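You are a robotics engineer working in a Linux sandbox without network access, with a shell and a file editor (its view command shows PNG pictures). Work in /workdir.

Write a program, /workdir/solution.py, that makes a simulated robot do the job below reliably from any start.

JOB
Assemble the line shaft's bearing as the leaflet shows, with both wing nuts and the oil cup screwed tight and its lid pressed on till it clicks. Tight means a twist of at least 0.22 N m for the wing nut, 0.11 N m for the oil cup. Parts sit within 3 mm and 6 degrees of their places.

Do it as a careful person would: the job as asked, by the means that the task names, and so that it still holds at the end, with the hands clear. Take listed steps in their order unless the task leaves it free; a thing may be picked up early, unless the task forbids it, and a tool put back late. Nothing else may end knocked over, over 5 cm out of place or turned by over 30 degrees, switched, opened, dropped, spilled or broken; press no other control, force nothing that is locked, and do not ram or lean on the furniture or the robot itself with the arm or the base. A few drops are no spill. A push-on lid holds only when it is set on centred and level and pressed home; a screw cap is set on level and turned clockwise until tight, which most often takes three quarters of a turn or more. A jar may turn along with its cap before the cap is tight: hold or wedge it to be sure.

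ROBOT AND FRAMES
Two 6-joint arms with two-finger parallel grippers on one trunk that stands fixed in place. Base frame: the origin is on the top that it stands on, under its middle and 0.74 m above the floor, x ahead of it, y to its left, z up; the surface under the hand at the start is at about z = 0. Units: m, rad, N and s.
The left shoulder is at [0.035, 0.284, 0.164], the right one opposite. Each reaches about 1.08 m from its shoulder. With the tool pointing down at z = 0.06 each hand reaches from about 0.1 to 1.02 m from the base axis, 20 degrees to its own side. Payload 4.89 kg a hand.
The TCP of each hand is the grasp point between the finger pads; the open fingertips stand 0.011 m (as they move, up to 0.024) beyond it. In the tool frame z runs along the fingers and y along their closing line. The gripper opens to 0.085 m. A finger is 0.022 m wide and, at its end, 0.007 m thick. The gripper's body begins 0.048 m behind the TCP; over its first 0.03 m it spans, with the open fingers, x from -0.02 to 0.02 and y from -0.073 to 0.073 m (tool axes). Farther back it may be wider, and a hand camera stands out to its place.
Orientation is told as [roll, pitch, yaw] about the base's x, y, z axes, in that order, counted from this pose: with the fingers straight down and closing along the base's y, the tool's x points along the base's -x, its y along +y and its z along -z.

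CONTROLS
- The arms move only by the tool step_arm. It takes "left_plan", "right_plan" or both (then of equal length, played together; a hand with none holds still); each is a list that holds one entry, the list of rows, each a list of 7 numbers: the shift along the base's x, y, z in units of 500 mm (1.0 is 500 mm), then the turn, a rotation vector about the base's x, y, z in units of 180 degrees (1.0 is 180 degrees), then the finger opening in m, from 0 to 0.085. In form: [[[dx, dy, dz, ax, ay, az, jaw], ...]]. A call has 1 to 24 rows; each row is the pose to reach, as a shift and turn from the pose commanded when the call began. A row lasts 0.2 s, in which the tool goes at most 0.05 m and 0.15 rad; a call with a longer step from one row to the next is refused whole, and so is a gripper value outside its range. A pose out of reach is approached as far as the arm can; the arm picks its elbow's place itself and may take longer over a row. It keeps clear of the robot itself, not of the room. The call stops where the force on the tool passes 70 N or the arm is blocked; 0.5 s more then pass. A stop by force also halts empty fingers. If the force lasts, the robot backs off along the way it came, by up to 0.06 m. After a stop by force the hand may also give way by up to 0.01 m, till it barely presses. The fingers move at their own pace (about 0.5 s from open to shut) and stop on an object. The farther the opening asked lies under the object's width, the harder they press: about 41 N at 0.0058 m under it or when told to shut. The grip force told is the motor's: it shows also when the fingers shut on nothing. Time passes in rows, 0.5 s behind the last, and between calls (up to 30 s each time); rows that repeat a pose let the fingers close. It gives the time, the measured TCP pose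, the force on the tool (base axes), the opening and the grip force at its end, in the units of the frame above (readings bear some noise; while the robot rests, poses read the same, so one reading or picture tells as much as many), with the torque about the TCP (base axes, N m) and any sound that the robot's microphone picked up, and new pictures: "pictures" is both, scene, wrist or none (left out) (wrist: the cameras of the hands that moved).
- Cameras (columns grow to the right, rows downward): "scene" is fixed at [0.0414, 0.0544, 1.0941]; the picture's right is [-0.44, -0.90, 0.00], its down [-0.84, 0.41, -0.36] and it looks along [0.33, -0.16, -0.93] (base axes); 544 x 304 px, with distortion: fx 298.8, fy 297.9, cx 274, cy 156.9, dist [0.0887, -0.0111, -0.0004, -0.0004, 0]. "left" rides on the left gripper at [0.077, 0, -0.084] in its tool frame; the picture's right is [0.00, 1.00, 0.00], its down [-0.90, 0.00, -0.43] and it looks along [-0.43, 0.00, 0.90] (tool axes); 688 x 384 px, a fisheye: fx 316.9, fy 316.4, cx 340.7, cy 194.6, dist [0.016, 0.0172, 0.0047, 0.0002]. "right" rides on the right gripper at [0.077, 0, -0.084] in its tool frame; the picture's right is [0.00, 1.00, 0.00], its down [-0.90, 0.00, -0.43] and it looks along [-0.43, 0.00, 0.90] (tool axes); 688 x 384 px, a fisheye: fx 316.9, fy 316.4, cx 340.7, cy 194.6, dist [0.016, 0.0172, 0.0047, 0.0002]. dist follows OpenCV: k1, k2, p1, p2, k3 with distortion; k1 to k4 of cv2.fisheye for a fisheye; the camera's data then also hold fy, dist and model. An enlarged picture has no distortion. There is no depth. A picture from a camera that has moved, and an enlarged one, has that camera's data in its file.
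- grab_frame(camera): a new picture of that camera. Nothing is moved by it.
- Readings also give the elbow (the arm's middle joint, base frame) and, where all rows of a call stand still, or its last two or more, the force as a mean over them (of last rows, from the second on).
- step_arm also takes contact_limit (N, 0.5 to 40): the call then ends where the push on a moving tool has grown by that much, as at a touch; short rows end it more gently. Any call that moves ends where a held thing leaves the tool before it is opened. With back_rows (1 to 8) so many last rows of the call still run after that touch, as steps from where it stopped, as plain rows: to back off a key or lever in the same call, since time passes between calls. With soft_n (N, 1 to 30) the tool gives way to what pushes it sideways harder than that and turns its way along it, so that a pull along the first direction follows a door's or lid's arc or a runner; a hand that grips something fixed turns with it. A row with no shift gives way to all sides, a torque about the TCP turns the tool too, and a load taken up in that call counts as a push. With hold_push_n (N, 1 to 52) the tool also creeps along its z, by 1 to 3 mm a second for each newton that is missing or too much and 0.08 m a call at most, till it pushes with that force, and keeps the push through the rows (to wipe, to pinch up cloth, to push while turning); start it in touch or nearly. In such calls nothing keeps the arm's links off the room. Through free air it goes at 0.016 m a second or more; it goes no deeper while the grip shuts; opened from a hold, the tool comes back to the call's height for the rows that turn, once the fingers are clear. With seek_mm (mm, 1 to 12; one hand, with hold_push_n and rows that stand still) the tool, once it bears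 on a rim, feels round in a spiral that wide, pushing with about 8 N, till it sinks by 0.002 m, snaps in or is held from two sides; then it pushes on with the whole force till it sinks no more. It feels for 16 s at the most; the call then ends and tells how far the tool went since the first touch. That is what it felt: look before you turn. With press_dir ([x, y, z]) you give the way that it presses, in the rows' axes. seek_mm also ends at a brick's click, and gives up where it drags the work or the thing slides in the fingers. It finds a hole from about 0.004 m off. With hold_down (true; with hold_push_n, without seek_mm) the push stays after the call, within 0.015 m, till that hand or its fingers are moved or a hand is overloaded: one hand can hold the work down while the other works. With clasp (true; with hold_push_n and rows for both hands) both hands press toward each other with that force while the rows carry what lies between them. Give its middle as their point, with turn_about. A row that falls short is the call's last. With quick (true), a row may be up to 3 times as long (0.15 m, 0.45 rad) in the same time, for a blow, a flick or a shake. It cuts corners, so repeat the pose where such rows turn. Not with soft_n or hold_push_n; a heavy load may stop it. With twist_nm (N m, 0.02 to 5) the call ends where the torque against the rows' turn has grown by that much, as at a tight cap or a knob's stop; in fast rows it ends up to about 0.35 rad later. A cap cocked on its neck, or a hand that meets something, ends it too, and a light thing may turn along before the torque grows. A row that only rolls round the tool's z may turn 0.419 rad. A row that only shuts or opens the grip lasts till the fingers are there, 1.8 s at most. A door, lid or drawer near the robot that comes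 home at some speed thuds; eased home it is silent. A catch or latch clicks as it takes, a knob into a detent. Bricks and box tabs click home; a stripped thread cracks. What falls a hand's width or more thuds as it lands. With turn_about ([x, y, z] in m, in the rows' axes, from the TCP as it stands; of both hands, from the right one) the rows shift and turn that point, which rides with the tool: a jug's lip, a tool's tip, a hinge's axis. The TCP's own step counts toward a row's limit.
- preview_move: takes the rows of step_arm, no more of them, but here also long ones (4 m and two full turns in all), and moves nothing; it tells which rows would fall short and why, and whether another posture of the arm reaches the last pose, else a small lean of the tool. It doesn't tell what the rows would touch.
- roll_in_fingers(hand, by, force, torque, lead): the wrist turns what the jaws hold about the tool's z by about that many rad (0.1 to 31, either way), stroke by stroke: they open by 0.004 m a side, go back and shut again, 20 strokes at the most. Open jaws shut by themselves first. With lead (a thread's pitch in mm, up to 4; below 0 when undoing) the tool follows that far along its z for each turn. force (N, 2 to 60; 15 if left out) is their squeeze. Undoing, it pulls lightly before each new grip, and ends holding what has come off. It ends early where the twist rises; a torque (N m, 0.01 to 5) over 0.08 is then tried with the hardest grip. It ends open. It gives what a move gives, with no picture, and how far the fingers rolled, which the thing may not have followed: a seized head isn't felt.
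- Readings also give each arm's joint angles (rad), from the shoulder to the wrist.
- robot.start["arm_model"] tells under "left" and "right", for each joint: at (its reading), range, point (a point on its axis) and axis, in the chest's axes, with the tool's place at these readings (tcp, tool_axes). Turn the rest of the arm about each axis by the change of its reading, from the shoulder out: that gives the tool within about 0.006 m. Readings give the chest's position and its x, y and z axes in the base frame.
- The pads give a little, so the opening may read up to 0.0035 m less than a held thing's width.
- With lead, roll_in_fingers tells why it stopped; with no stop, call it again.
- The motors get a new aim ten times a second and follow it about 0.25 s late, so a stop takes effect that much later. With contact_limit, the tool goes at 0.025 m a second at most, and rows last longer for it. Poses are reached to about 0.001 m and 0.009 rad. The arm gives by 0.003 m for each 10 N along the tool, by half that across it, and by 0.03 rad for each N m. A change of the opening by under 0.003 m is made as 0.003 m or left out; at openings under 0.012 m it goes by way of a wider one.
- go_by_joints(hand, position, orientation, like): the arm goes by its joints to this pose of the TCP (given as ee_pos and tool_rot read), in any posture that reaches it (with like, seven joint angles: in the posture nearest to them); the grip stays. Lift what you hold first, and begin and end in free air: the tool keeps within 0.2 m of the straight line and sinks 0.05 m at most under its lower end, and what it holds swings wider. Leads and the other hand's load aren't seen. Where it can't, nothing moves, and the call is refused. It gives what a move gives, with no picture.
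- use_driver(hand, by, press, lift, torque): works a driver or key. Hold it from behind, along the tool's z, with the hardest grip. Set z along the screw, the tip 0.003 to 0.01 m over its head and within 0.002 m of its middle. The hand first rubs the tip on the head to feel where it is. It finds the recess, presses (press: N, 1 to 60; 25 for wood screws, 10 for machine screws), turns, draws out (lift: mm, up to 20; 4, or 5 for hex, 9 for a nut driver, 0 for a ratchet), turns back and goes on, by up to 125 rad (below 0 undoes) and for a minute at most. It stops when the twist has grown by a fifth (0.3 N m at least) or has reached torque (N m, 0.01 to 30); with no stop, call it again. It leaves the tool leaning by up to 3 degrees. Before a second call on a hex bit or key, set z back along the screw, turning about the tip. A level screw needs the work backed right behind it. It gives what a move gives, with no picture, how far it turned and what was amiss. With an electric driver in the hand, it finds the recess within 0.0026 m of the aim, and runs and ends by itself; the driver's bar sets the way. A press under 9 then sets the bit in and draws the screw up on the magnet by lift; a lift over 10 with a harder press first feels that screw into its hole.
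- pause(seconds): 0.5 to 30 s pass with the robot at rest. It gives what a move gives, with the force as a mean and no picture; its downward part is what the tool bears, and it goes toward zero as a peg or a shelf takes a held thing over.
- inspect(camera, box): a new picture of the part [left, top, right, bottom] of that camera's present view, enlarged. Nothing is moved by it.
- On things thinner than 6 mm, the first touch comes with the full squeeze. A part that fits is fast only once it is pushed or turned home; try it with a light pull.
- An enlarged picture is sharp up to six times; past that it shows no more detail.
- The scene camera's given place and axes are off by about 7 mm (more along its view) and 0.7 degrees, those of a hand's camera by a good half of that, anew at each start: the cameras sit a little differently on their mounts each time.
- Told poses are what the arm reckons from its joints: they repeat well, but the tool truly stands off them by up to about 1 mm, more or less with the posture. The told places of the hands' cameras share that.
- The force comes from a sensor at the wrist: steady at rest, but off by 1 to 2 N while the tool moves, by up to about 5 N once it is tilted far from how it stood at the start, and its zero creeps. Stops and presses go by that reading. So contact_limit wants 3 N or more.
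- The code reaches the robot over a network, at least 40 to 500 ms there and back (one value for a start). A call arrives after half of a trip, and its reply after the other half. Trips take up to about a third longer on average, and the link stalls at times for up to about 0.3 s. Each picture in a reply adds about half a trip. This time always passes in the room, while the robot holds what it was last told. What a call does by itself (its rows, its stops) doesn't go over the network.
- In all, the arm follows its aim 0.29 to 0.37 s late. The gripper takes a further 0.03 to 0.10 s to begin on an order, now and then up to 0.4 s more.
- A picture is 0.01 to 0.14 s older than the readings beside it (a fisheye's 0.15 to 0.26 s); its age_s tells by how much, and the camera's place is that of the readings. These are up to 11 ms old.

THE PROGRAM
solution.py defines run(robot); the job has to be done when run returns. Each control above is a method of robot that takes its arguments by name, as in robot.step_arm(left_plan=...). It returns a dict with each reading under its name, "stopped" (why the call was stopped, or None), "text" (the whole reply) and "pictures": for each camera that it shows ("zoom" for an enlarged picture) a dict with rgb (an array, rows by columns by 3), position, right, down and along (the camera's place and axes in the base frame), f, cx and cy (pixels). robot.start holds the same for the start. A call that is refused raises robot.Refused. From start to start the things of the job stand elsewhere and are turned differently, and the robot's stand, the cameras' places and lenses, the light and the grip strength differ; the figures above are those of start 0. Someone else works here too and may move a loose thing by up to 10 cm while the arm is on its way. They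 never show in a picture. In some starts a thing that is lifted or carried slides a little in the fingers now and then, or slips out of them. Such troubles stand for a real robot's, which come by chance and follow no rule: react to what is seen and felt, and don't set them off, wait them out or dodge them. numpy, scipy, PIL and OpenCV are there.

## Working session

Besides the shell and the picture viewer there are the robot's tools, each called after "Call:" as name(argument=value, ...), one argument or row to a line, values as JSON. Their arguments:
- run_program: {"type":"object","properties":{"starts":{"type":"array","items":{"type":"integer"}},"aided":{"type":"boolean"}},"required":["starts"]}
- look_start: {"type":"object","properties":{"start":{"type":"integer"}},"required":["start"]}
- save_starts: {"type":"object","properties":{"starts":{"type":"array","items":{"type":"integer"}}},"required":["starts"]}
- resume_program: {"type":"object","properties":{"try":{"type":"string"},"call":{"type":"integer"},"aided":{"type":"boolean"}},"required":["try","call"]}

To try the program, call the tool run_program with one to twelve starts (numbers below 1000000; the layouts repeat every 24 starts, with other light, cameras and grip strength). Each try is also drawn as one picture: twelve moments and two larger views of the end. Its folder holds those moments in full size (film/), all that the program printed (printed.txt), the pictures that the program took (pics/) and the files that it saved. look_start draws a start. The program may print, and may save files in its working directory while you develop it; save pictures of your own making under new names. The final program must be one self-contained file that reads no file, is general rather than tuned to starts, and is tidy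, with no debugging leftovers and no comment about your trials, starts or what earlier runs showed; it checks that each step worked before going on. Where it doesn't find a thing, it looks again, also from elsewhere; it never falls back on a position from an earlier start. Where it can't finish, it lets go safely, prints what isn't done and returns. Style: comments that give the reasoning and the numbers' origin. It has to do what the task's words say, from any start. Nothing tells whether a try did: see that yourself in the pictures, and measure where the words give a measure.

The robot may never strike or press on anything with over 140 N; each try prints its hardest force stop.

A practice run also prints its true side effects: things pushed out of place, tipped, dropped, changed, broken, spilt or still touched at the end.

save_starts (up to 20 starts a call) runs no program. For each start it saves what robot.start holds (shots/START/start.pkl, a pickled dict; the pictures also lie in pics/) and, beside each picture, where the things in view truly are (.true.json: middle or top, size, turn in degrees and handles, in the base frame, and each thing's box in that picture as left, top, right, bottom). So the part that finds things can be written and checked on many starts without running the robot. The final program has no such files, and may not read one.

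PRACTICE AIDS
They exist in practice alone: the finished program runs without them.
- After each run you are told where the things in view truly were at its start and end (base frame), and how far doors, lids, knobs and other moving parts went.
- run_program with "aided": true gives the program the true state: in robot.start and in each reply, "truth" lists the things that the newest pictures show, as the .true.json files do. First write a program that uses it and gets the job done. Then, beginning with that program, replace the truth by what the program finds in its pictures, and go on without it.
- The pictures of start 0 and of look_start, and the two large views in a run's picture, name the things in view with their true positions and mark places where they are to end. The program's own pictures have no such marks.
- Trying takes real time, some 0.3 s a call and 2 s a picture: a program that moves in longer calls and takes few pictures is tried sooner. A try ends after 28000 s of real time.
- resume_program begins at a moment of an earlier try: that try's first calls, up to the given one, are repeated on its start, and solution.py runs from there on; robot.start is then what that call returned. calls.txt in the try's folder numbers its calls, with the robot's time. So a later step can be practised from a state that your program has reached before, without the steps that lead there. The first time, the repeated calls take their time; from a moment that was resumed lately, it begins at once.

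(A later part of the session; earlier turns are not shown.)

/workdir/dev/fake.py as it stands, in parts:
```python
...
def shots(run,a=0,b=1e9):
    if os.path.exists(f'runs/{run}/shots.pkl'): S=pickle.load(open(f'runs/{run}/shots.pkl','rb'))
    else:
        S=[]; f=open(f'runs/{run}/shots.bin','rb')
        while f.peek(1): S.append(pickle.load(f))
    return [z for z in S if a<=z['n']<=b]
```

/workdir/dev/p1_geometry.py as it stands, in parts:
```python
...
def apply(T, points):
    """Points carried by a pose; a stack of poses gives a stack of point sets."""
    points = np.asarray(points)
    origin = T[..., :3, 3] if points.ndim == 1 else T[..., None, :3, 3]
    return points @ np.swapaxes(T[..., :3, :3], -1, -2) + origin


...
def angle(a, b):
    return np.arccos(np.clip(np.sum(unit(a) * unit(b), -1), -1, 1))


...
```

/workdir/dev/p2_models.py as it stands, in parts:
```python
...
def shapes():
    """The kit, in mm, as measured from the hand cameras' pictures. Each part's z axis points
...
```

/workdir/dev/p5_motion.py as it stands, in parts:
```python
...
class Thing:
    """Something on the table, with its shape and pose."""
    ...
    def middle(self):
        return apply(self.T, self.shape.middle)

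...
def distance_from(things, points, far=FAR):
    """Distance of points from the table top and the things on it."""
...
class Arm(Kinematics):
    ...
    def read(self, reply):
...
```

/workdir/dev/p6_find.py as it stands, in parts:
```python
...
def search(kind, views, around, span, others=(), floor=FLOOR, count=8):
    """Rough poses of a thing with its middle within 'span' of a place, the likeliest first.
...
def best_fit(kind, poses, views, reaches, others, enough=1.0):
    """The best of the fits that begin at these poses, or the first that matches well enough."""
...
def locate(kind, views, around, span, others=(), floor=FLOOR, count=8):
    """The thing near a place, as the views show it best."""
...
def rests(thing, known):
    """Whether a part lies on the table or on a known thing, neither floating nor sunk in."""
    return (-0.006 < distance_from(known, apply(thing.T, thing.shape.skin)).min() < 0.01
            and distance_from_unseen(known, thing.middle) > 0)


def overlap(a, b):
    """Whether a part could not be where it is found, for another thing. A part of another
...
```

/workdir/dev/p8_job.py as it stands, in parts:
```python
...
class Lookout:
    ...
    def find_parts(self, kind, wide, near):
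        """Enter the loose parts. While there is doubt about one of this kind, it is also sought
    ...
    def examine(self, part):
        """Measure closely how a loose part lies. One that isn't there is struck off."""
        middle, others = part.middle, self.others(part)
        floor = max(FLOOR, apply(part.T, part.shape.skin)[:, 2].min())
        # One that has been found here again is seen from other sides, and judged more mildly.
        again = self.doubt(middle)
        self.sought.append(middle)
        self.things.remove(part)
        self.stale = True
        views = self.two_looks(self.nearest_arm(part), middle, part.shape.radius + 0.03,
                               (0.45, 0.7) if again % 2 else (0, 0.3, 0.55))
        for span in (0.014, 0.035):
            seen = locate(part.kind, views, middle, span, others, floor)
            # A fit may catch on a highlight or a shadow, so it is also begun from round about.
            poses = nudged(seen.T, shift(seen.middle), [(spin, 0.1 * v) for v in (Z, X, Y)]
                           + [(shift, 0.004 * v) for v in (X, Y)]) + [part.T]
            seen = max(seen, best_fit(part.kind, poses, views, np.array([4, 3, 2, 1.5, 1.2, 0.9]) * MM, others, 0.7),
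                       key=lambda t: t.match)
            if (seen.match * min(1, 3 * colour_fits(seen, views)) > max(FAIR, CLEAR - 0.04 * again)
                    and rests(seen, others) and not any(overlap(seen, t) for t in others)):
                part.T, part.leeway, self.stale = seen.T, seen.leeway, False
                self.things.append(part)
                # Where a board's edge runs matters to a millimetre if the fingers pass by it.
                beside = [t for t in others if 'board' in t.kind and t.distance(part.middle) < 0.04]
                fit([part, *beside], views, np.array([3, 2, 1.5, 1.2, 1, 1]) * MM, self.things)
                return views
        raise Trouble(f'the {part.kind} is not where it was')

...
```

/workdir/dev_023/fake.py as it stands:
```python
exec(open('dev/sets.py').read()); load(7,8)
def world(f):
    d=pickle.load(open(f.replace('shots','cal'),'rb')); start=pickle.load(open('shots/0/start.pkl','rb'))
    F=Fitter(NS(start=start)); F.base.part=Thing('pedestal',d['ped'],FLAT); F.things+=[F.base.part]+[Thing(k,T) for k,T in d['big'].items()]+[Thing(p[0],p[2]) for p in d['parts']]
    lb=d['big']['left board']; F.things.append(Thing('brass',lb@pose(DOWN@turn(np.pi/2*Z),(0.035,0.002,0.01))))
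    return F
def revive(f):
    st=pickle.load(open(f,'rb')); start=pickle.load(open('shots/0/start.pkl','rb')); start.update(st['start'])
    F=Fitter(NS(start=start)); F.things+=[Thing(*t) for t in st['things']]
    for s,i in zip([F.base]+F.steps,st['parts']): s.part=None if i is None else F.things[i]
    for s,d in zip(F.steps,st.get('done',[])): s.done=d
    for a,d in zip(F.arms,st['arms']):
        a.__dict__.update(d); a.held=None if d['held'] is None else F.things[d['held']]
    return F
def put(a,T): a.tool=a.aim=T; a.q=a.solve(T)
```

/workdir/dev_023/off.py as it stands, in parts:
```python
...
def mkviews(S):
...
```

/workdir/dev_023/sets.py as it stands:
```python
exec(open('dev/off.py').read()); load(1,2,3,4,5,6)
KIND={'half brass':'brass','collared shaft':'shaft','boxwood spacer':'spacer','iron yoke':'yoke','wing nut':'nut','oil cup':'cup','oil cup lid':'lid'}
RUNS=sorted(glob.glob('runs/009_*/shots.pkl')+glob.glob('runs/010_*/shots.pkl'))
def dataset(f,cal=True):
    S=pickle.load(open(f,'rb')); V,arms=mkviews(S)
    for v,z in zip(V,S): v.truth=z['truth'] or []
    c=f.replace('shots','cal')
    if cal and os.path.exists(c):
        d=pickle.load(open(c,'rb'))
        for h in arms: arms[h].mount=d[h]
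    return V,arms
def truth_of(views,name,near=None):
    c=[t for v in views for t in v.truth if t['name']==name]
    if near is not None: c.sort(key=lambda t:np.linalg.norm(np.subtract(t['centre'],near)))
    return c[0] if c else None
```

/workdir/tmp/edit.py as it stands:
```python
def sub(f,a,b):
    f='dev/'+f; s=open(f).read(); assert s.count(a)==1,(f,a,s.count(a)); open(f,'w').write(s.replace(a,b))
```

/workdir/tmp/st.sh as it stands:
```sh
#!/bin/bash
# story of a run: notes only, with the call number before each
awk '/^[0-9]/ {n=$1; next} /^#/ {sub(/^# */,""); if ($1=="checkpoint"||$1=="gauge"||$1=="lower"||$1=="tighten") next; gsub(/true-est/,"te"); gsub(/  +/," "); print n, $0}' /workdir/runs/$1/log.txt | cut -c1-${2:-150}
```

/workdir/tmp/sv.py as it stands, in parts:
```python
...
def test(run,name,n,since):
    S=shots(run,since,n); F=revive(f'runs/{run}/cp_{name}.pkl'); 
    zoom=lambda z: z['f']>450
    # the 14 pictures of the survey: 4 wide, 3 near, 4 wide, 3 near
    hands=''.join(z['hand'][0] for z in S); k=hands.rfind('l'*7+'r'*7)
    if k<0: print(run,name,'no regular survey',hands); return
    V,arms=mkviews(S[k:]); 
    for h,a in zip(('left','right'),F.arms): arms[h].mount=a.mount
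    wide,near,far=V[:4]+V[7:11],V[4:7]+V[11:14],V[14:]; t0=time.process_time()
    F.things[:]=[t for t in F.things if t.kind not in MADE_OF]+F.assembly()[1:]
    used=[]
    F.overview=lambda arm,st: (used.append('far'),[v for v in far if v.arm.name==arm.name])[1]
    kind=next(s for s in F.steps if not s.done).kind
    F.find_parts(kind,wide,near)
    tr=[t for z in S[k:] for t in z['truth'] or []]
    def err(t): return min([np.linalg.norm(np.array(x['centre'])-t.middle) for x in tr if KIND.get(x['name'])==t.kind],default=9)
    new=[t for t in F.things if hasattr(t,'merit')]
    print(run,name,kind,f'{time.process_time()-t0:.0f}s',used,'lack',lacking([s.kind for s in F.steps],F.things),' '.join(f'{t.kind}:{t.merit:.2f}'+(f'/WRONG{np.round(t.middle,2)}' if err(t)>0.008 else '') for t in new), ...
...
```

```bash
cd /workdir && cat > tmp/b5.py <<'EOF'
exec(open('dev/fake.py').read())
for run,n,kind in (('026_start133',744,'yoke'),('026_start133',846,'yoke'),('026_start133',926,'yoke')):
    S=shots(run); Z2=[z for z in S if z['n']<=n][-2:]; V,arms=mkviews(Z2); arms[Z2[0]['hand']].mount=Z2[0]['mount']
    others=[Thing(k,T) for k,T in Z2[0]['things']]
    tr=[t for z in Z2 for t in z['truth'] or [] if KIND.get(t['name'])==kind]; print([(t['centre'],t['tilt']) for t in tr][0])
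    at=np.array([0.296,0.019,0.042])
    for span in (0.014,0.035):
        for T in search(kind,V,at,span,others,FLOOR,8):
            cell=shapes()[kind].radius/24
            seen=best_fit(kind,[T],V,[3 * cell, 2.5 * cell, 2 * cell, 1.5 * cell, 1.5 * MM, 1.2 * MM],others)
            print(span,apply(T,seen.shape.middle).round(3),round(np.degrees(angle(T[:3,2],Z))),'->',round(seen.match,2),seen.middle.round(3),round(np.degrees(angle(seen.T[:3,2],Z))),rests(seen,others),distance_from(others,apply(seen.T,seen.shape.skin)).min().round(4),apply(seen.T,seen.shape.skin)[:,2].min().round(4),[t.kind for t in others if overlap(seen,t)])
EOF
python tmp/b5.py; tmp/st.sh 026_start137 150 | awk '$1>=200 && $1<=290';  tmp/st.sh 026_start143 150 | awk '$1>=130 && $1<=180'
```

```text
([0.308, 0.005, 0.063], 39)
0.014 [0.309 0.009 0.069] 47 -> 0.82 [0.307 0.005 0.063] 39 True 0.0009 0.0009 []
0.014 [0.309 0.009 0.066] 42 -> 0.83 [0.307 0.005 0.063] 39 True 0.0006 0.0009 []
0.014 [0.296 0.009 0.055] 30 -> 0.37 [0.303 0.006 0.059] 35 True -0.0029 -0.0009 []
0.014 [0.286 0.026 0.068] 63 -> 0.3 [0.283 0.028 0.068] 66 False -0.0079 -0.001 []
0.014 [0.309 0.012 0.065] 46 -> 0.27 [0.308 0.009 0.061] 43 True -0.005 -0.0039 []
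0.014 [0.293 0.016 0.053] 136 -> 0.27 [0.296 0.015 0.052] 135 True 0.0026 0.0026 []
0.014 [0.283 0.012 0.031] 151 -> 0.25 [0.287 0.013 0.034] 147 False -0.0083 -0.0019 ['pedestal']
0.014 [0.286 0.009 0.044] 20 -> 0.27 [0.286 0.007 0.044] 19 False -0.0167 0.0006 ['pedestal', 'shaft']
0.035 [0.309 0.009 0.069] 47 -> 0.82 [0.307 0.005 0.063] 39 True 0.0009 0.0009 []
0.035 [0.309 0.009 0.066] 42 -> 0.83 [0.307 0.005 0.063] 39 True 0.0006 0.0009 []
0.035 [0.293 0.056 0.043] 18 -> 0.22 [0.291 0.054 0.037] 20 False -0.0103 -0.0072 ['pedestal']
0.035 [0.289 0.056 0.035] 148 -> 0.22 [0.287 0.049 0.033] 146 False -0.0102 0.0014 ['pedestal']
0.035 [0.296 0.009 0.055] 30 -> 0.37 [0.303 0.006 0.059] 35 True -0.0029 -0.0009 []
0.035 [0.293 0.052 0.045] 130 -> 0.25 [0.296 0.052 0.048] 120 False -0.0091 -0.0049 ['pedestal', 'shaft']
0.035 [0.293 0.052 0.029] 16 -> 0.24 [0.289 0.05  0.022] 12 False -0.0102 -0.0017 ['pedestal']
0.035 [0.316 0.052 0.061] 126 -> 0.25 [0.322 0.056 0.078] 120 True 0.0052 0.0168 []
([0.308, 0.005, 0.063], 39)
0.014 [0.309 0.009 0.066] 42 -> 0.81 [0.307 0.005 0.063] 39 True 0.0006 0.0008 []
0.014 [0.306 0.009 0.069] 47 -> 0.48 [0.307 0.005 0.064] 44 True -0.0017 -0.0017 []
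0.014 [0.306 0.006 0.065] 30 -> 0.81 [0.307 0.005 0.063] 39 True 0.0006 0.0008 []
0.014 [0.309 0.036 0.024] 0 -> 0.23 [0.312 0.034 0.015] 2 False -0.0084 -0.0061 ['pedestal']
0.014 [0.296 0.019 0.045] 138 -> 0.27 [0.293 0.014 0.042] 140 True -0.0024 -0.0017 []
0.014 [0.306 0.006 0.069] 47 -> 0.23 [0.307 0.002 0.067] 43 True 0.0013 0.0013 []
0.014 [0.293 0.036 0.024] 0 -> 0.22 [0.292 0.038 0.023] 14 False -0.0108 -0.0063 ['pedestal']
0.014 [0.289 0.036 0.029] 16 -> 0.21 [0.289 0.038 0.024] 24 False -0.0139 -0.0139 ['pedestal']
0.035 [0.309 0.009 0.066] 42 -> 0.81 [0.307 0.005 0.063] 39 True 0.0006 0.0008 []
0.035 [0.293 0.056 0.024] 0 -> 0.23 [0.29  0.054 0.022] 6 False -0.011 -0.004 ['pedestal']
0.035 [0.289 0.056 0.029] 16 -> 0.24 [0.288 0.058 0.024] 18 False -0.011 -0.0094 ['pedestal']
0.035 [0.286 0.056 0.029] 16 -> 0.3 [0.286 0.052 0.023] 9 False -0.011 -0.0057 ['pedestal']
0.035 [0.313 0.056 0.067] 76 -> 0.22 [0.314 0.063 0.074] 78 True -0.0045 0.0014 []
0.035 [0.289 0.056 0.043] 18 -> 0.21 [0.288 0.047 0.03 ] 26 False -0.0201 -0.0201 ['pedestal']
0.035 [0.306 0.006 0.065] 30 -> 0.81 [0.307 0.005 0.063] 39 True 0.0006 0.0008 []
0.035 [0.306 0.049 0.054] 20 -> 0.21 [0.305 0.048 0.056] 17 False -0.0064 0.0152 ['pedestal']
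([0.308, 0.005, 0.063], 39)
0.014 [0.309 0.009 0.069] 47 -> 0.82 [0.307 0.005 0.063] 39 True 0.001 0.001 []
0.014 [0.306 0.009 0.066] 42 -> 0.82 [0.307 0.005 0.063] 39 True 0.0007 0.001 []
0.014 [0.309 0.002 0.06 ] 35 -> 0.82 [0.307 0.005 0.063] 39 True 0.001 0.001 []
0.014 [0.286 0.026 0.068] 63 -> 0.34 [0.284 0.029 0.069] 65 False -0.0082 0.0011 ['shaft']
0.014 [0.296 0.009 0.055] 30 -> 0.36 [0.303 0.006 0.059] 35 True -0.0034 -0.001 []
0.014 [0.283 0.012 0.031] 151 -> 0.26 [0.288 0.013 0.035] 146 False -0.0073 -0.002 ['pedestal']
0.014 [0.306 0.016 0.065] 46 -> 0.3 [0.307 0.01  0.058] 43 False -0.0067 -0.0067 []
0.014 [0.293 0.009 0.053] 26 -> 0.22 [0.295 0.008 0.053] 34 False -0.0079 0.0011 ['pedestal']
0.035 [0.309 0.009 0.069] 47 -> 0.82 [0.307 0.005 0.063] 39 True 0.001 0.001 []
0.035 [0.306 0.009 0.066] 42 -> 0.82 [0.307 0.005 0.063] 39 True 0.0007 0.001 []
0.035 [0.293 0.056 0.029] 16 -> 0.22 [0.289 0.051 0.023] 11 False -0.0109 -0.001 ['pedestal']
0.035 [0.293 0.056 0.043] 18 -> 0.23 [0.291 0.054 0.038] 23 False -0.01 -0.008 ['pedestal']
0.035 [0.286 0.026 0.068] 63 -> 0.34 [0.284 0.029 0.069] 65 False -0.0082 0.0011 ['shaft']
0.035 [0.299 0.012 0.064] 35 -> 0.27 [0.301 0.014 0.064] 38 False -0.0068 0.0039 []
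0.035 [0.296 0.009 0.055] 30 -> 0.36 [0.303 0.006 0.059] 35 True -0.0034 -0.001 []
0.035 [0.293 0.052 0.045] 130 -> 0.27 [0.294 0.053 0.048] 120 False -0.0082 -0.0054 ['pedestal', 'shaft']
200 found brass [0.38 0.175 0.012] 0.56 te [ 0.3 -0.7 1.2] tilt 180 yaw 108.0
207 examine brass 0.79 [0.3795 0.1746 0.0121] 180.0 te [ 0.5 -0.6 0.9] tilt 180 yaw 108.0
207 plan ('left', 2.74, 0.038, 0.003, None)
220 INJECT drop brass [0.317 0.027 0.137] in pedestal frame [-0. 0. 0.137]
222 upper half brass: the brass has slipped out
267 found brass [0.317 0.028 0.081] 0.65 te [ 0.5 -0.5 -3.2] tilt 180 yaw 174.0
274 examine brass 0.76 [0.317 0.0282 0.0792] 180.0 te [-0. -1.2 -1.2] tilt 180 yaw 174.0
281 inspect 0.77 0.66 [0.2, 0.1, 8.8] te [-0.3 -0.7 -0.3] tilt 180 yaw 174.0
281 ==== first spacer
132 inspect 0.74 0.74 [0.1, 0.2, 7.1] te [-0.6 -0.1 -0.9] tilt 5 yaw -136.0
132 ==== upper half brass
141 examine brass 0.81 [0.3673 0.2419 0.023 ] 179.0 te [-1.3 0.1 -0. ] tilt 180 yaw 90.0
141 plan ('left', 2.3, 0.038, 0.003, None)
154 INJECT drop brass [ 0.241 -0.048 0.12 ] in pedestal frame [-0. -0. 0.119]
156 upper half brass: the brass has slipped out
166 examine brass 0.81 [ 0.24 -0.049 0.079] 180.0 te [-0. -0. -1.] tilt 180 yaw -136.0
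172 inspect 0.83 0.77 [0.3, -0.3, 5.7] te [ 0.4 -0.2 -0.6] tilt 180 yaw -136.0
172 ==== first spacer
```

```bash
cd /workdir && python - <<'EOF'
exec(open('tmp/edit.py').read())
sub('p8_job.py','''        for span in (0.014, 0.035):
            seen = locate(part.kind, views, middle, span, others, floor)''','''        for span, foot in dict.fromkeys([(0.014, floor), (0.035, floor), (0.035, FLOOR)]):
            seen = locate(part.kind, views, middle, span, others, foot)''')
s=open('tmp/sv.py').read()
s=s.replace("    F.find_parts(kind,wide,near)","    F.sought=[F.base.part.middle] if name!='survey1' else []\n    F.find_parts(kind,wide,near)")
open('tmp/sv.py','w').write(s)
EOF
grep -n "checkpoint survey" runs/026_start1{21,33,41}/log.txt | cut -c1-90
(time python tmp/sv.py 026_start121:2,3,4,5 026_start133:4,5,6) > tmp/o1.txt 2>&1 & (time python tmp/sv.py 026_start141:3,4,5,6,7) > tmp/o2.txt 2>&1; wait; cat tmp/o1.txt tmp/o2.txt
```

```text
runs/026_start121/log.txt:60:# checkpoint survey1 at call 48, t 105, real 270
runs/026_start121/log.txt:213:# checkpoint survey2 at call 186, t 489, real 774
runs/026_start121/log.txt:289:# checkpoint survey3 at call 260, t 733, real 1184
runs/026_start121/log.txt:366:# checkpoint survey4 at call 335, t 966, real 1450
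runs/026_start121/log.txt:438:# checkpoint survey5 at call 405, t 1191, real 1765
runs/026_start121/log.txt:514:# checkpoint survey6 at call 479, t 1432, real 2076
runs/026_start121/log.txt:591:# checkpoint survey7 at call 554, t 1664, real 2353
runs/026_start121/log.txt:663:# checkpoint survey8 at call 624, t 1889, real 2795
runs/026_start121/log.txt:712:# checkpoint survey9 at call 670, t 2011, real 2922
runs/026_start121/log.txt:795:# checkpoint survey10 at call 750, t 2265, real 3163
runs/026_start121/log.txt:867:# checkpoint survey11 at call 820, t 2493, real 3448
runs/026_start121/log.txt:944:# checkpoint survey12 at call 895, t 2739, real 3739
runs/026_start121/log.txt:994:# checkpoint survey13 at call 942, t 2871, real 3905
runs/026_start133/log.txt:60:# checkpoint survey1 at call 48, t 90, real 230
runs/026_start133/log.txt:141:# checkpoint survey2 at call 121, t 262, real 418
runs/026_start133/log.txt:209:# checkpoint survey3 at call 185, t 416, real 650
runs/026_start133/log.txt:317:# checkpoint survey4 at call 283, t 634, real 1012
runs/026_start133/log.txt:462:# checkpoint survey5 at call 410, t 901, real 1279
runs/026_start133/log.txt:702:# checkpoint survey6 at call 621, t 1316, real 1646
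runs/026_start133/log.txt:834:# checkpoint survey7 at call 737, t 1548, real 1856
runs/026_start133/log.txt:888:# checkpoint survey8 at call 787, t 1664, real 1998
runs/026_start133/log.txt:944:# checkpoint survey9 at call 839, t 1795, real 2173
runs/026_start133/log.txt:1028:# checkpoint survey10 at call 919, t 2040, real 2600
runs/026_start133/log.txt:1141:# checkpoint survey11 at call 1021, t 2264, real 2798
runs/026_start133/log.txt:1873:# checkpoint survey12 at call 1706, t 3575, real 3956
runs/026_start141/log.txt:60:# checkpoint survey1 at call 48, t 104, real 259
runs/026_start141/log.txt:145:# checkpoint survey2 at call 124, t 308, real 478
runs/026_start141/log.txt:218:# checkpoint survey3 at call 190, t 481, real 682
runs/026_start141/log.txt:454:# checkpoint survey4 at call 393, t 975, real 1117
runs/026_start141/log.txt:549:# checkpoint survey5 at call 481, t 1190, real 1357
runs/026_start141/log.txt:650:# checkpoint survey6 at call 575, t 1437, real 1603
runs/026_start141/log.txt:753:# checkpoint survey7 at call 671, t 1692, real 1817
runs/026_start141/log.txt:808:# checkpoint survey8 at call 721, t 1817, real 1944
runs/026_start141/log.txt:933:# checkpoint survey9 at call 835, t 2104, real 2217
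runs/026_start141/log.txt:991:# checkpoint survey10 at call 888, t 2253, real 2428
runs/026_start141/log.txt:1083:# checkpoint survey11 at call 968, t 2463, real 2671
026_start121 survey2 shaft 30s [] lack [] yoke:0.69 shaft:0.59 spacer:0.73 spacer:0.72 brass:0.55 nut:0.60 lid:0.59 nut:0.52 cup:0.50
026_start121 survey3 shaft 28s [] lack [] yoke:0.74 shaft:0.56 brass:0.60 spacer:0.75 spacer:0.75 nut:0.56 lid:0.53 nut:0.47 cup:0.44
026_start121 survey4 shaft 78s [] lack ['nut'] yoke:0.72 shaft:0.64 brass:0.59 spacer:0.75 spacer:0.73 cup:0.53 nut:0.53 lid:0.58
026_start121 survey5 shaft 29s [] lack [] yoke:0.70 shaft:0.59 brass:0.57 spacer:0.73 spacer:0.73 nut:0.59 lid:0.59 nut:0.50 cup:0.49
026_start133 survey4 brass 133s [] lack ['brass'] yoke:0.74 shaft:0.55 lid:0.74 spacer:0.78 spacer:0.74 brass:0.56 nut:0.58 cup:0.56 nut:0.51
026_start133 survey5 brass 27s [] lack [] yoke:0.73 lid:0.75 spacer:0.78 spacer:0.75 brass:0.55 nut:0.59 nut:0.56 cup:0.49
026_start133 survey6 spacer 9s [] lack [] yoke:0.72 lid:0.75 spacer:0.77 nut:0.59 nut:0.59 cup:0.56

real	5m41.182s
user	5m36.771s
sys	0m1.806s
026_start141 survey3 brass 117s [] lack [] yoke:0.70 brass:0.61 lid:0.72 shaft:0.53 spacer:0.70 spacer:0.70 brass:0.54 nut:0.59 nut:0.53 cup:0.51
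026_start141 survey4 spacer 100s [] lack [] yoke:0.70 spacer:0.76 lid:0.69 spacer:0.71/WRONG[ 0.14 -0.06  0.02] nut:0.58 nut:0.54 cup:0.53
026_start141 survey5 spacer 47s [] lack [] yoke:0.63 lid:0.74 spacer:0.76 spacer:0.71 nut:0.59 nut:0.57 cup:0.49
026_start141 survey6 spacer 39s [] lack [] yoke:0.70 spacer:0.78 lid:0.71 spacer:0.75 nut:0.58 nut:0.53 cup:0.50
026_start141 survey7 spacer 32s [] lack [] yoke:0.70 lid:0.70 spacer:0.73 spacer:0.73 nut:0.59 nut:0.53 cup:0.52

real	5m41.444s
user	5m36.761s
sys	0m1.483s
```

```bash
cd /workdir && cat tmp/stable.py | head -50; cat tmp/a.py | head -30; (time python tmp/sv.py 026_start133:7,8,9) > tmp/o1.txt 2>&1 & (time python tmp/a.py) > tmp/o2.txt 2>&1; wait; cat tmp/o1.txt; tail -40 tmp/o2.txt
```

```text
exec(open('dev/fake.py').read())
from scipy.spatial import ConvexHull
def stable(kind):
    s=shapes()[kind]; idx=np.argwhere(s.grid<0); com=(idx*s.voxel+s.origin).mean(0)
    ups=sphere(6000); h=-(ups@(s.points[::2]-com).T).min(1)
    from scipy.spatial import cKDTree
    tree=cKDTree(ups); out=[]
    for k in np.argsort(h):
        nb=tree.query_ball_point(ups[k],0.13)
        if h[k]<=h[nb].min()+1e-9:
            u=ups[k]
            from scipy.optimize import minimize
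            u=unit(minimize(lambda v:-((s.points-com)@unit(v)).min(),u,method='Nelder-Mead',options=dict(initial_simplex=u+np.vstack([0*X,0.03*np.eye(3)]))).x)
            tw=s.twins(72)[:,:3,:3]@u
            if all(angle(tw,o).min()>0.15 for o in out) and not (kind=='cup' and any(abs(o[2]-u[2])<0.1 for o in out)): out.append(u)
    return out
if __name__=='__main__':
    F=revive('runs/025_start114/cp_8.pkl')
    for a in F.arms: a.held=None; put(a,a.rest); a.width=0.085
    keep=[t for t in F.things if t.kind not in MADE_OF]
    for t in keep:
        if 'board' in t.kind: t.T=shift(-0.05*Z)@t.T
    for n,step in enumerate(F.steps):
        F.things[:]=keep
        for s in F.steps: s.part=None
        for s in F.steps[:n]: s.part=Thing(s.kind,s.target); F.things.append(s.part)
        if n in (4,7) or (len(sys.argv)>1 and step.kind not in sys.argv[1].split(',')): continue
        for u in stable(step.kind):
            res=[]
            for yaw,at in ((0.3,(0.33,0.3)),(1.9,(0.33,0.3)),(3.5,(0.33,-0.25)),(5.0,(0.33,-0.25)),(2.6,(0.33,-0.25)),(4.2,(0.33,0.3))):
                R=turn(yaw*Z)@frame(Y+0.01*X,u)[:3,:3].T; part=Thing(step.kind,pose(R)); part.T=shift(np.r_[np.array(at)-part.middle[:2],-apply(part.T,part.shape.points)[:,2].min()])@part.T
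                F.things.append(part); t0=time.time(); plan=F.plan(step,part); F.things.pop()
                res.append('-----' if not plan else f"{'H' if plan[1] else 'D'}{plan[0].cost:.1f}")
            print(step.name,np.round(u,2),f'h{part.middle[2]*1000:.0f}',res,flush=True)
exec(open('dev/fake.py').read())
kinds=sys.argv[3].split(',') if len(sys.argv)>3 else None
for f in RUNS[int(sys.argv[1]):int(sys.argv[2])]:
    F=world(f); print(f)
    for step in F.steps:
        parts=F.loose(step.kind)
        if not parts: step.part=Thing(step.kind,step.target); F.things.append(step.part); continue
        part=min(parts,key=lambda t: angle(t.T[:3,2],step.target[:3,2])*(not t.shape.flips)); t0=time.time()
        if not kinds or step.kind in kinds:
            plan=F.plan(step,part)
            if plan:
                p,t,w=plan; T=part.T@p.grasp
                s=f'{p.arm.name} w{p.width*1000:.0f} sp{p.spare*1000:.0f} cost{p.cost:.1f} tilt{np.degrees(angle(T[:3,2],-Z)):.0f}'
                if t: s+=f' -> w{t.width*1000:.0f} at {np.round(w[:3,3],2)} spread{np.degrees(angle(p.grasp[:3,2],t.grasp[:3,2])):.0f}'
                q=t or p; c,T=F.placing(q.arm,step,part,inv(q.grasp),q.width); s+=f' place {c:.1f}'
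            else: s='ROUGH '+' '.join(f'{p.cost:.1f}/w{p.width*1000:.0f}' for p in rough_picks(F.nearest_arm(part),part,F.others(part),[]))
            print(f'  {step.name:17s} {np.round(part.middle,3)} t{np.degrees(angle(part.T[:3,2],Z)):.0f} {s} ({time.time()-t0:.1f}s)')
        part.T=step.target; step.part=part
026_start133 survey7 yoke 19s [] lack [] yoke:0.71 lid:0.76 nut:0.58 cup:0.57 nut:0.49
026_start133 survey8 yoke 18s [] lack [] yoke:0.71 lid:0.74 nut:0.58 nut:0.54 cup:0.49
026_start133 survey9 yoke 8s [] lack [] yoke:0.74 lid:0.74 nut:0.60 nut:0.57 cup:0.55

real	0m46.923s
user	0m46.909s
sys	0m0.816s
Traceback (most recent call last):
  File "/workdir/tmp/a.py", line 3, in <module>
    for f in RUNS[int(sys.argv[1]):int(sys.argv[2])]:
                      ~~~~~~~~^^^
IndexError: list index out of range

real	0m0.513s
user	0m0.496s
sys	0m0.028s
```

```bash
cd /workdir && (time python tmp/a.py 0 12) > tmp/o2.txt 2>&1 & cd /workdir; (time timeout 560 python tmp/stable.py) > tmp/o1.txt 2>&1; wait; cat tmp/o1.txt; grep -c . tmp/o2.txt; grep ROUGH tmp/o2.txt; tail -4 tmp/o2.txt
```

```text
lower half brass [ 0. -0. -1.] h12 ['H2.0', 'H2.0', 'H2.0', 'H2.0', 'H2.0', 'H2.0']
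lower half brass [-0.  0.  1.] h12 ['D0.9', 'D0.9', 'D0.9', 'D0.9', 'D0.9', 'D0.9']
lower half brass [0.71 0.   0.71] h16 ['D2.2', 'D1.2', 'D1.2', 'D1.2', 'D1.2', 'D1.2']
lower half brass [ 0.  1. -0.] h26 ['-----', 'H1.4', '-----', 'H1.7', '-----', 'H1.4']
shaft [-1.   -0.08 -0.  ] h18 ['D1.2', 'D1.2', 'D1.2', 'D1.2', 'D1.2', 'D1.2']
shaft [-0.  0.  1.] h55 ['-----', '-----', '-----', '-----', '-----', '-----']
upper half brass [ 0. -0. -1.] h12 ['D2.4', 'D2.4', 'D2.4', 'D2.4', 'D2.4', 'D2.4']
upper half brass [-0.  0.  1.] h12 ['H1.4', 'H1.4', 'H1.4', 'H1.4', 'H1.4', 'H1.4']
upper half brass [0.71 0.   0.71] h16 ['H0.1', 'H0.1', 'H0.1', 'H0.1', 'H0.1', 'H0.1']
upper half brass [ 0.  1. -0.] h26 ['-----', '-----', '-----', '-----', '-----', '-----']
first spacer [-0.  0.  1.] h6 ['D1.1', 'D1.1', 'D1.1', 'D1.1', 'D1.1', 'D1.1']
first spacer [-0.52 -0.85  0.  ] h13 ['D4.2', 'D4.2', 'D4.2', 'D4.2', 'D4.2', 'D4.2']
yoke [ 0. -0.  1.] h19 ['D0.4', 'D0.4', 'D0.4', 'D0.4', 'D0.4', 'D0.4']
yoke [ 0.  1. -0.] h20 ['D2.4', 'H0.6', 'H0.6', 'D2.4', 'D3.5', 'D2.4']
yoke [ 0.  0. -1.] h19 ['H0.5', 'H0.5', 'H0.5', 'H0.5', 'H0.5', 'H0.5']
first wing nut [-0.    0.9  -0.44] h7 ['H1.5', 'H1.5', 'H1.5', 'H1.5', 'H1.5', 'H1.6']
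first wing nut [-0.23 -0.97 -0.1 ] h9 ['-----', '-----', '-----', '-----', '-----', '-----']
first wing nut [-0.  0.  1.] h12 ['D0.9', 'D0.9', 'D0.9', 'D0.9', 'D0.9', 'D0.9']
oil cup [ 0.73 -0.42  0.53] h14 ['H0.8', 'H0.8', 'D1.5', 'D1.5', 'H0.8', 'D1.5']
oil cup [0.65 0.76 0.  ] h15 ['H0.3', 'H0.3', 'H0.4', 'H0.3', 'H0.3', 'H0.4']
oil cup [ 0.  0. -1.] h19 ['H1.2', 'H1.2', 'H1.2', 'H1.2', 'H1.2', 'H1.2']
oil cup [-0.  0.  1.] h19 ['D0.2', 'D0.2', 'D0.2', 'D0.2', 'D0.2', 'D0.2']
lid [-0.  0.  1.] h12 ['D0.6', 'D0.6', 'D0.6', 'D0.6', 'D0.6', 'D0.6']
lid [ 0.36 -0.71 -0.6 ] h11 ['H0.1', 'H0.1', 'H0.1', 'H0.1', 'H0.1', 'H0.1']
lid [-0.  0. -1.] h12 ['H0.4', 'H0.4', 'H0.4', 'H0.4', 'H0.4', 'H0.4']

real	4m11.554s
user	4m3.760s
sys	0m5.248s
135
  lid               [ 0.216 -0.213  0.014] t10 ROUGH 0.3/w14 0.5/w14 0.6/w14 0.8/w14 0.9/w14 (4.6s)
  first wing nut    [ 0.36  -0.092  0.01 ] t94 ROUGH 0.7/w38 0.7/w38 0.7/w38 0.9/w12 0.9/w12 (3.3s)
  first wing nut    [ 0.407 -0.329  0.009] t92 ROUGH 0.5/w12 0.5/w12 0.5/w12 0.7/w11 0.7/w11 (2.9s)
  second wing nut   [ 0.391 -0.158  0.018] t95 ROUGH 0.4/w11 0.4/w11 0.7/w12 1.1/w12 1.1/w12 (3.4s)
  first wing nut    [ 0.416 -0.25   0.007] t112 ROUGH 0.6/w11 0.6/w11 1.0/w11 1.0/w11 1.2/w12 (3.3s)
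  second wing nut   [ 0.218 -0.317  0.01 ] t129 ROUGH 0.7/w22 0.8/w22 0.9/w22 1.7/w22 2.0/w20 (3.2s)
  lid               [ 0.219 -0.377  0.013] t11 ROUGH 0.4/w32 1.0/w32 1.6/w32 1.7/w14 1.8/w14 (3.9s)
  first wing nut    [ 0.43  -0.136  0.008] t93 ROUGH 0.5/w11 0.5/w11 0.9/w11 0.9/w11 1.0/w11 (2.8s)
  second wing nut   [ 0.214 -0.305  0.008] t101 ROUGH 0.9/w12 1.0/w12 1.1/w12 1.1/w12 1.6/w38 (2.8s)
  first wing nut    [ 0.273 -0.409  0.016] t112 ROUGH 0.8/w12 0.8/w12 1.0/w21 1.0/w21 2.0/w22 (3.1s)
  lower half brass  [0.399 0.281 0.018] t7 ROUGH 0.4/w39 0.4/w39 0.6/w53 0.6/w64 0.6/w64 (1.4s)
  first wing nut    [ 0.346 -0.463  0.008] t112 ROUGH 0.7/w22 0.7/w22 0.7/w12 1.2/w12 1.2/w12 (4.3s)
  first wing nut    [ 0.389 -0.091  0.009] t93 ROUGH 0.5/w11 0.5/w11 0.5/w11 0.6/w38 0.6/w38 (3.5s)
  first wing nut    [ 0.358 -0.225  0.017] t112 ROUGH 0.7/w12 0.7/w12 1.1/w12 1.8/w11 1.8/w11 (3.4s)

real	4m12.677s
user	4m1.413s
sys	0m8.002s
```

```bash
cd /workdir; python -m pyflakes --version; python -m pycodestyle --version; cat dev/p[1-9]_*.py > tmp/final.py; awk 'length>100' tmp/final.py | wc -l; awk 'length>110' tmp/final.py | wc -l; grep -n '.\{101,\}' dev/p[1-9]_*.py | cut -c1-170; python - <<'EOF'
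import ast,re,collections
src=open('tmp/final.py').read(); t=ast.parse(src)
names=set()
for n in ast.walk(t):
    if isinstance(n,(ast.FunctionDef,ast.ClassDef)): names.add(n.name)
    if isinstance(n,ast.Name) and isinstance(n.ctx,ast.Store): names.add(n.id)
    if isinstance(n,ast.Attribute) and isinstance(n.ctx,ast.Store): names.add(n.attr)
    if isinstance(n,ast.arg): names.add(n.arg)
print([n for n in names if len(re.findall(r'\b'+n+r'\b',src))<2])
EOF
```

```text
103
21
dev/p1_geometry.py:201:    def __init__(self, solids, holes=(), voxel=0.5 * MM, spacing=MM, fold=2, flips=False, only=None):
dev/p1_geometry.py:298:        R = np.swapaxes(A[..., None, :3, :3], -1, -2) @ B[..., None, :3, :3] @ self.twins(60)[:, :3, :3]
dev/p2_models.py:43:        'leaflet corners': Shape([easel], only=lambda p: low_front(p) & (abs(p[:, 1]) > 0.17), **rough),
dev/p2_models.py:46:        'right board': Shape([board, ring(4.1, 14.1, 9, 20, (74, 30, 0)), ring(12, 19.1, 9, 20, (74, -50, 0))]
dev/p3_arm.py:148:        for a, b, spare in ((slice(32, None), slice(0, 16), 0.025), (slice(24, 32), slice(0, 3), 0.042),
dev/p4_view.py:36:        """Whether points lie in the picture with neither a hand nor one of the things before them."""
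dev/p4_view.py:156:            row[:, 6 * i:6 * i + 6] = np.hstack([np.cross(edges.points - thing.shape.middle, local), local])
dev/p5_motion.py:34:    low, high = (bound(points.reshape(-1, 3), 0, initial=start) for bound, start in ((np.min, 9), (np.max, -9)))
dev/p5_motion.py:36:        if np.linalg.norm(np.clip(thing.middle, low, high) - thing.middle) > thing.shape.radius + far:
dev/p5_motion.py:50:        inside = np.minimum(inside, 0.3 + np.sign(board.middle[1]) * (board.middle[1] - points[..., 1]))
dev/p5_motion.py:156:            if not self.line(T, step, contact_limit=limit)['stopped'] or gap(self.aim, T)[0] < 0.003:
dev/p5_motion.py:169:        """If the fingers have shut further, the part is gone. It is first looked for straight below."""
dev/p5_motion.py:173:            room = distance_from([t for t in self.things if t is not part], apply(below, part.shape.skin))
dev/p5_motion.py:194:        return (np.abs(q[..., None, :] - self.barred) < (0.1, 0.1, 0.1, 0.1, 0.1, 0.3)).all(-1).any(-1)
dev/p5_motion.py:221:        links = np.minimum((distance_from(things, spheres[..., 8:40, :], 0.1) - radii[8:40]).min(-1),
dev/p5_motion.py:222:                           (distance_from_unseen(things, spheres[..., 26:42, :]) - radii[26:42]).min(-1))
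dev/p5_motion.py:294:                if ahead is None or np.max(np.divide(gap(rows[-1], ahead), (ROW_SHIFT, ROW_TURN))) > 1:
dev/p5_motion.py:315:        reach = np.clip(np.arctan2(half, np.linalg.norm(local)) * lens['f'], size[0] / 12, size[1] / 2)
dev/p5_motion.py:336:            order = np.argsort(np.linalg.norm((q - self.q) * JOINT_COST, axis=1) + (cost(tools) if cost else 0))
dev/p5_motion.py:352:        tall = [t for t in self.things if t.shape.radius > 0.1 and t.distance(np.array([point])) > 0.01]
dev/p6_find.py:35:        sides = [cv2.warpAffine(strength, np.float32([[1, 0, k * s], [0, 1, k * c]]), strength.shape)
dev/p6_find.py:40:        clear = np.max([share * cv2.dilate(clear, cv2.getStructuringElement(cv2.MORPH_ELLIPSE, (k, k)))
dev/p6_find.py:81:        edge_maps(view, corner, cell, size, level, others), (2 * reach + 1,) * 2, (1, 2)) for view in views]
dev/p6_find.py:89:            rays = (shape.points[k] - shape.middle) @ R.transpose(0, 2, 1) + middles[:, None] - view.eye
dev/p6_find.py:91:            bins = np.rint(np.arctan2(across[..., 1], across[..., 0]) * BINS / np.pi).astype(int) % BINS
dev/p6_find.py:93:            cells = np.clip(np.rint((spots - corner) / cell).astype(int) - reach, 0, size - 2 * reach - 1)
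dev/p6_find.py:98:            score = (sums / np.float32(255 * k.shape[1]) - UNSEEN) * np.float32(length ** 0.5)[:, None, None]
dev/p6_find.py:130:    return [T] + [centre @ move(sign * by) @ inv(centre) @ T for move, by in moves for sign in (1, -1)]
dev/p6_find.py:165:            pixels = view.project(apply(thing.T, Edges(view, thing.shape, thing.T, most=9999).points))
dev/p6_find.py:166:            for i, j in np.rint((view.ground(pixels, height)[:, :2] - corner) / cell).astype(int).tolist():
dev/p6_find.py:174:        nearest = np.square(hue(image)[..., None, :] - np.float32(list(HUES.values()))).sum(-1).argmin(-1)
dev/p6_find.py:175:        colours = cv2.GaussianBlur(np.eye(len(HUES), dtype=np.float32)[nearest] * edgy[..., None], (0, 0), 9)
dev/p6_find.py:180:    peaks = np.argwhere((total[..., 0] == ndimage.maximum_filter(total[..., 0], 17)) & (total[..., 0] > 0.06))
dev/p6_find.py:206:    x, y, z = np.meshgrid(*[np.arange(-0.16, 0.16, 0.004)] * 2, np.arange(0.16, -0.003, -0.002), indexing='ij')
dev/p6_find.py:221:    near = sorted(showing, key=lambda v: np.linalg.norm(v.eye - place) ** 2 / (v.eye - place)[2])[:3]
dev/p6_find.py:231:    return list((collections.Counter(wanted) - collections.Counter(t.kind for t in things)).elements())
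dev/p6_find.py:239:        if thing.kind in lacking(wanted, chosen) and not any(overlap(thing, t) for t in chosen + known):
dev/p6_find.py:271:    depth = -min(a.distance(apply(b.T, b.shape.skin)).min(), b.distance(apply(a.T, a.shape.skin)).min())
dev/p7_grasp.py:11:    return np.vstack([stretch((-half, (low + high) / 2), (half, (low + high) / 2)), stretch((0, low), (0, high))])
dev/p7_grasp.py:20:    'yoke': [(range(0, 180, 45), 27, stretch((0, 24), (0, 38))), ([0], 39.4, cross_patch(9, 10, 20))],
dev/p7_grasp.py:36:        beyond, aside = (a.ravel() * MM for a in np.meshgrid(np.arange(0, 12.1, 1.5), [0, -4, 4, -7, 7]))
dev/p7_grasp.py:44:                inside = np.minimum(fingertip(width) - on_pad[..., 2], PAD_HALF + MM - np.abs(on_pad[..., 0]))
dev/p7_grasp.py:50:                        & (shape.distance(apply(T, pad_points(width + 2 * RELEASE, 7))).min(1) > 1.5 * MM))
dev/p7_grasp.py:51:                cost = np.where(free & (cover > 0.35), 2 * (1 - cover) + 30 * np.abs(aside) + 10 * beyond, np.inf)
dev/p7_grasp.py:65:    x, y, z = np.meshgrid(np.linspace(-PAD_HALF, PAD_HALF, across), [0, 0.007], np.linspace(0, 0.02, across))
dev/p7_grasp.py:75:            least = min(least, gripper_distance(jaw, apply(inv(tool) @ thing.T, thing.shape.skin)).min())
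dev/p7_grasp.py:112:    room = min([hand_gap(tool, width, things)] + [hand_gap(T, jaw, things + [part] * bool(part)) for T in way])
dev/p7_grasp.py:123:    return [(t, w, variant[t, w]) for t, w in zip(*np.unravel_index(order, least.shape)) if np.isfinite(least[t, w])]
dev/p7_grasp.py:128:    return sum(1.5 * np.exp(-np.square(tools - tool)[..., :3, :3].sum((-1, -2)) / 0.3) for tool in failed)
dev/p7_grasp.py:134:        extra, spare = min((rate_closely(arm, part.T @ grasp, width, s, things, part), s) for s in SPARES)
dev/p7_grasp.py:153:    downs = [np.sin(s) * heading(a) - np.cos(s) * Z for s in (0, 0.25, 0.5) for a in circle(8 if s else 1)]
dev/p7_grasp.py:154:    aside, deep = (a.reshape(-1, 1) * MM for a in np.meshgrid(np.arange(-12, 13, 3), np.arange(4, 24)))
dev/p7_grasp.py:170:        cost = 4 * skew + 20 * np.abs(sum(spots)[:, 0]) + 2 * tightness(inset) + angle(T[:3, 2], -Z) ** 2
dev/p7_grasp.py:172:            tool = T @ shift([aside[k, 0], (reach[1][k] - reach[0][k]) / 2, tip[k, 0] - fingertip(width[k])])
dev/p7_grasp.py:176:                found.append((cost[k] + extra + shunning(tool, failed), inv(part.T) @ tool, width[k]))
dev/p7_grasp.py:178:    return sorted(itertools.islice(checked(arm, part, things, sorted(found, key=first)[:100]), 5), key=first)
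dev/p7_grasp.py:187:        least = min(least, gripper_distance(b.width, apply(inv(b.grasp) @ a.grasp, points[::2])).min())
dev/p7_grasp.py:198:    places = np.array(list(itertools.product((0.28, 0.36, 0.44), (-0.2, -0.1, 0, 0.1, 0.2), (0.14, 0.19, 0.26))))
dev/p7_grasp.py:199:    poses = shift(places)[:, None, None] @ frame(X, lines)[:, None] @ spin(circle(12)[:, None] * Z) @ inv(own)
dev/p7_grasp.py:201:    q = [pick.arm.solve(back(poses @ pick.grasp, by)) for pick in (giver, taker) for by in (0, PARTING)]
dev/p7_grasp.py:213:                body, links, hand = pick.arm.clearances(postures[good], things, pick.arm.other.solve(pick.arm.other.rest))
dev/p7_grasp.py:215:        a, b = (pick.arm.spheres(postures[batch])[1] for pick, postures in zip((giver, taker), q[::2]))
dev/p8_job.py:104:                twins = spin(circle(120)[:, None] * Z) if step.kind in TIGHT else step.part.shape.twins(60)
dev/p8_job.py:140:            fit([thing], views, np.array([20, 16, 12, 10, 8, 6, 4, 3, 3]) * MM, riders, wobble=3 * MM)
dev/p8_job.py:155:        fit([pedestal], views, np.array([12, 10, 8, 6, 5, 4, 3, 3, 2, 2, 1.5, 1.5, 1.2, 1.2, 1.2]) * MM,
dev/p8_job.py:159:                self.confirm('pedestal', pedestal.T, v, 1.5 * MM, self.assembly()[1:]) for v in views) < CLEAR):
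dev/p8_job.py:171:            places = [(place, amounts) for place, amounts in clues(views, self.things, (0, -0.68), (0.72, 0.68))
dev/p8_job.py:202:                views = self.overview(arm, [((0.28, 0.40), (0.30, 0.38), 0), ((0.40, 0.30), (0.33, 0.31), -1.57),
dev/p8_job.py:203:                                            ((0.34, 0.04), (0.31, 0.06), -2.4), ((0.22, 0.12), (0.36, 0.12), 0.3)])
dev/p8_job.py:219:        fit([t for t in standing if t is not self.base.part], wide, np.array([10, 8, 6, 4, 3, 3]) * MM)
dev/p8_job.py:227:        """Make sure that the tall things, which the arms steer round, still stand where they did."""
dev/p8_job.py:232:        view = self.aim_camera(arm, np.array([at[0] - 0.15, at[1] - 0.03 * arm.side, 0.48]), at, 0.0, 1.0)
dev/p8_job.py:233:        self.stale = (self.confirm('pedestal', pedestal.T, view, 3 * MM, self.assembly()[1:]) < CLEAR
dev/p8_job.py:234:                      or self.confirm('leaflet corners', leaflet.T, view, 4 * MM, self.assembly()) < CLEAR)
dev/p8_job.py:260:            seen = max(seen, best_fit(part.kind, poses, views, np.array([4, 3, 2, 1.5, 1.2, 0.9]) * MM, others, 0.7),
dev/p8_job.py:278:            (spin, 0.15 * Y), (shift, 0.004 * Z), (shift, 0.005 * X), (spin, 0.25 * Z), (spin, 0.35 * Y),
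dev/p8_job.py:280:        part.T = best_fit(part.kind, poses, views, np.array([4, 3, 2.5, 2, 1.5, 1.2]) * MM, self.others(part), 0.7).T
dev/p8_job.py:281:        fit([part] + [mate] * bool(mate), views, np.array([3, 2.5, 2, 1.5, 1.2, 0.9, 0.9]) * MM, self.things)
dev/p8_job.py:297:        poses = [step.above(up) @ twin @ spin(a * Z) for up in np.arange(0, step.short + 0.0051, 0.005) for a in turns]
dev/p8_job.py:298:        best = best_fit(step.kind, poses, views, np.array([5, 4, 3, 2, 1.5, 1.2]) * MM, self.others(part))
dev/p8_job.py:326:        """The cost of the best roll about a screw's axis to begin strokes from, and the tool there."""
dev/p8_job.py:340:        """The cost of the best tool pose that sets the part, held so, in its place; and that pose."""
dev/p8_job.py:347:            ways = zip(0.1 * np.abs(arm.solve(tools)[:, 5]) + 0.4 * (1 + arm.side * tools[:, 1, 0]), tools)
dev/p8_job.py:352:            if cost < np.inf and not np.isnan(arm.solve(shift((step.hover + 0.05) * Z) @ tool)).any():
dev/p8_job.py:366:            direct = ((pick.cost + far + self.placing(arm, step, part, inv(pick.grasp), pick.width)[0], pick, None, None)
dev/p8_job.py:367:                      for pick in picks(arm, part, things, self.tried, later[arm] - np.minimum(table.cost, 9)))
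dev/p8_job.py:382:            cost = later[w, v] + self.placing(arm.other, step, part, inv(table.tools[0, w, v]), table.width[w])[0]
dev/p8_job.py:392:        spreads = angle(table.tools[:, :, :1, None, :3, 2], np.array([t.grasp[:3, 2] for t in takers]))
dev/p8_job.py:394:        for giver in itertools.islice(picks(arm, part, things, self.tried, crowding(spreads).min(-1)), 16):
dev/p8_job.py:396:                cost = giver.cost + taker.cost + crowding(angle(giver.grasp[:3, 2], taker.grasp[:3, 2]))
dev/p8_job.py:439:        self.take(pick, part, shift(part.middle - apply(before, part.shape.middle)) @ before @ pick.grasp)
dev/p8_job.py:445:        left = arm.feel_to(shift(0.04 * Z) @ arm.aim, 0.005, 14)  # the heaviest, the shaft, weighs 5 N
dev/p8_job.py:471:        """Places on the table or a board on the arm's side, those with most level room round them first."""
dev/p8_job.py:478:        return spots[np.argsort(np.linalg.norm(spots - (0.33, -0.27 * arm.side, 0), axis=1) - 2 * room)]
dev/p8_job.py:486:        attitudes = ([DOWN @ turn(tip * Y)] * bool(tip) + [arm.aim[:3, :3]] * bool(angle(arm.aim[:3, 2], -Z) < 1.0)
dev/p8_job.py:491:            low = apply(tool, np.vstack([apply(arm.grip, part.shape.skin), pad_points(arm.span)]))[:, 2].min()
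dev/p8_job.py:632:        at the start of a stroke once the part is home, with the fingertips 'reach' above its foot."""
dev/p8_job.py:669:            if self.stroke(arm, axis, np.pi + SLACK - lead, 0.15, 0.15 if height > 0.0025 else 0.06):
dev/p8_job.py:709:        """Press the lid on with the shut fingertips on its knob, harder each time, till it clicks."""
dev/p8_job.py:726:        return any(word in sound for arm in self.arms for sound in arm.heard for word in ('click', 'snap'))
dev/p8_job.py:761:        return min(self.arms, key=lambda arm: self.wound_up(arm, pose(DOWN, axis + 0.04 * Z), axis, self.things)[0])
dev/p8_job.py:776:        finish = {'nut': self.screw_nut, 'cup': self.screw_cup, 'lid': self.press_lid}.get(step.kind)
dev/p8_job.py:791:        """Brasses and shaft lie loose till the yoke is on, so a mishap may have knocked the uppermost."""
[]
python3.13: No module named pyflakes
python3.13: No module named pycodestyle
```

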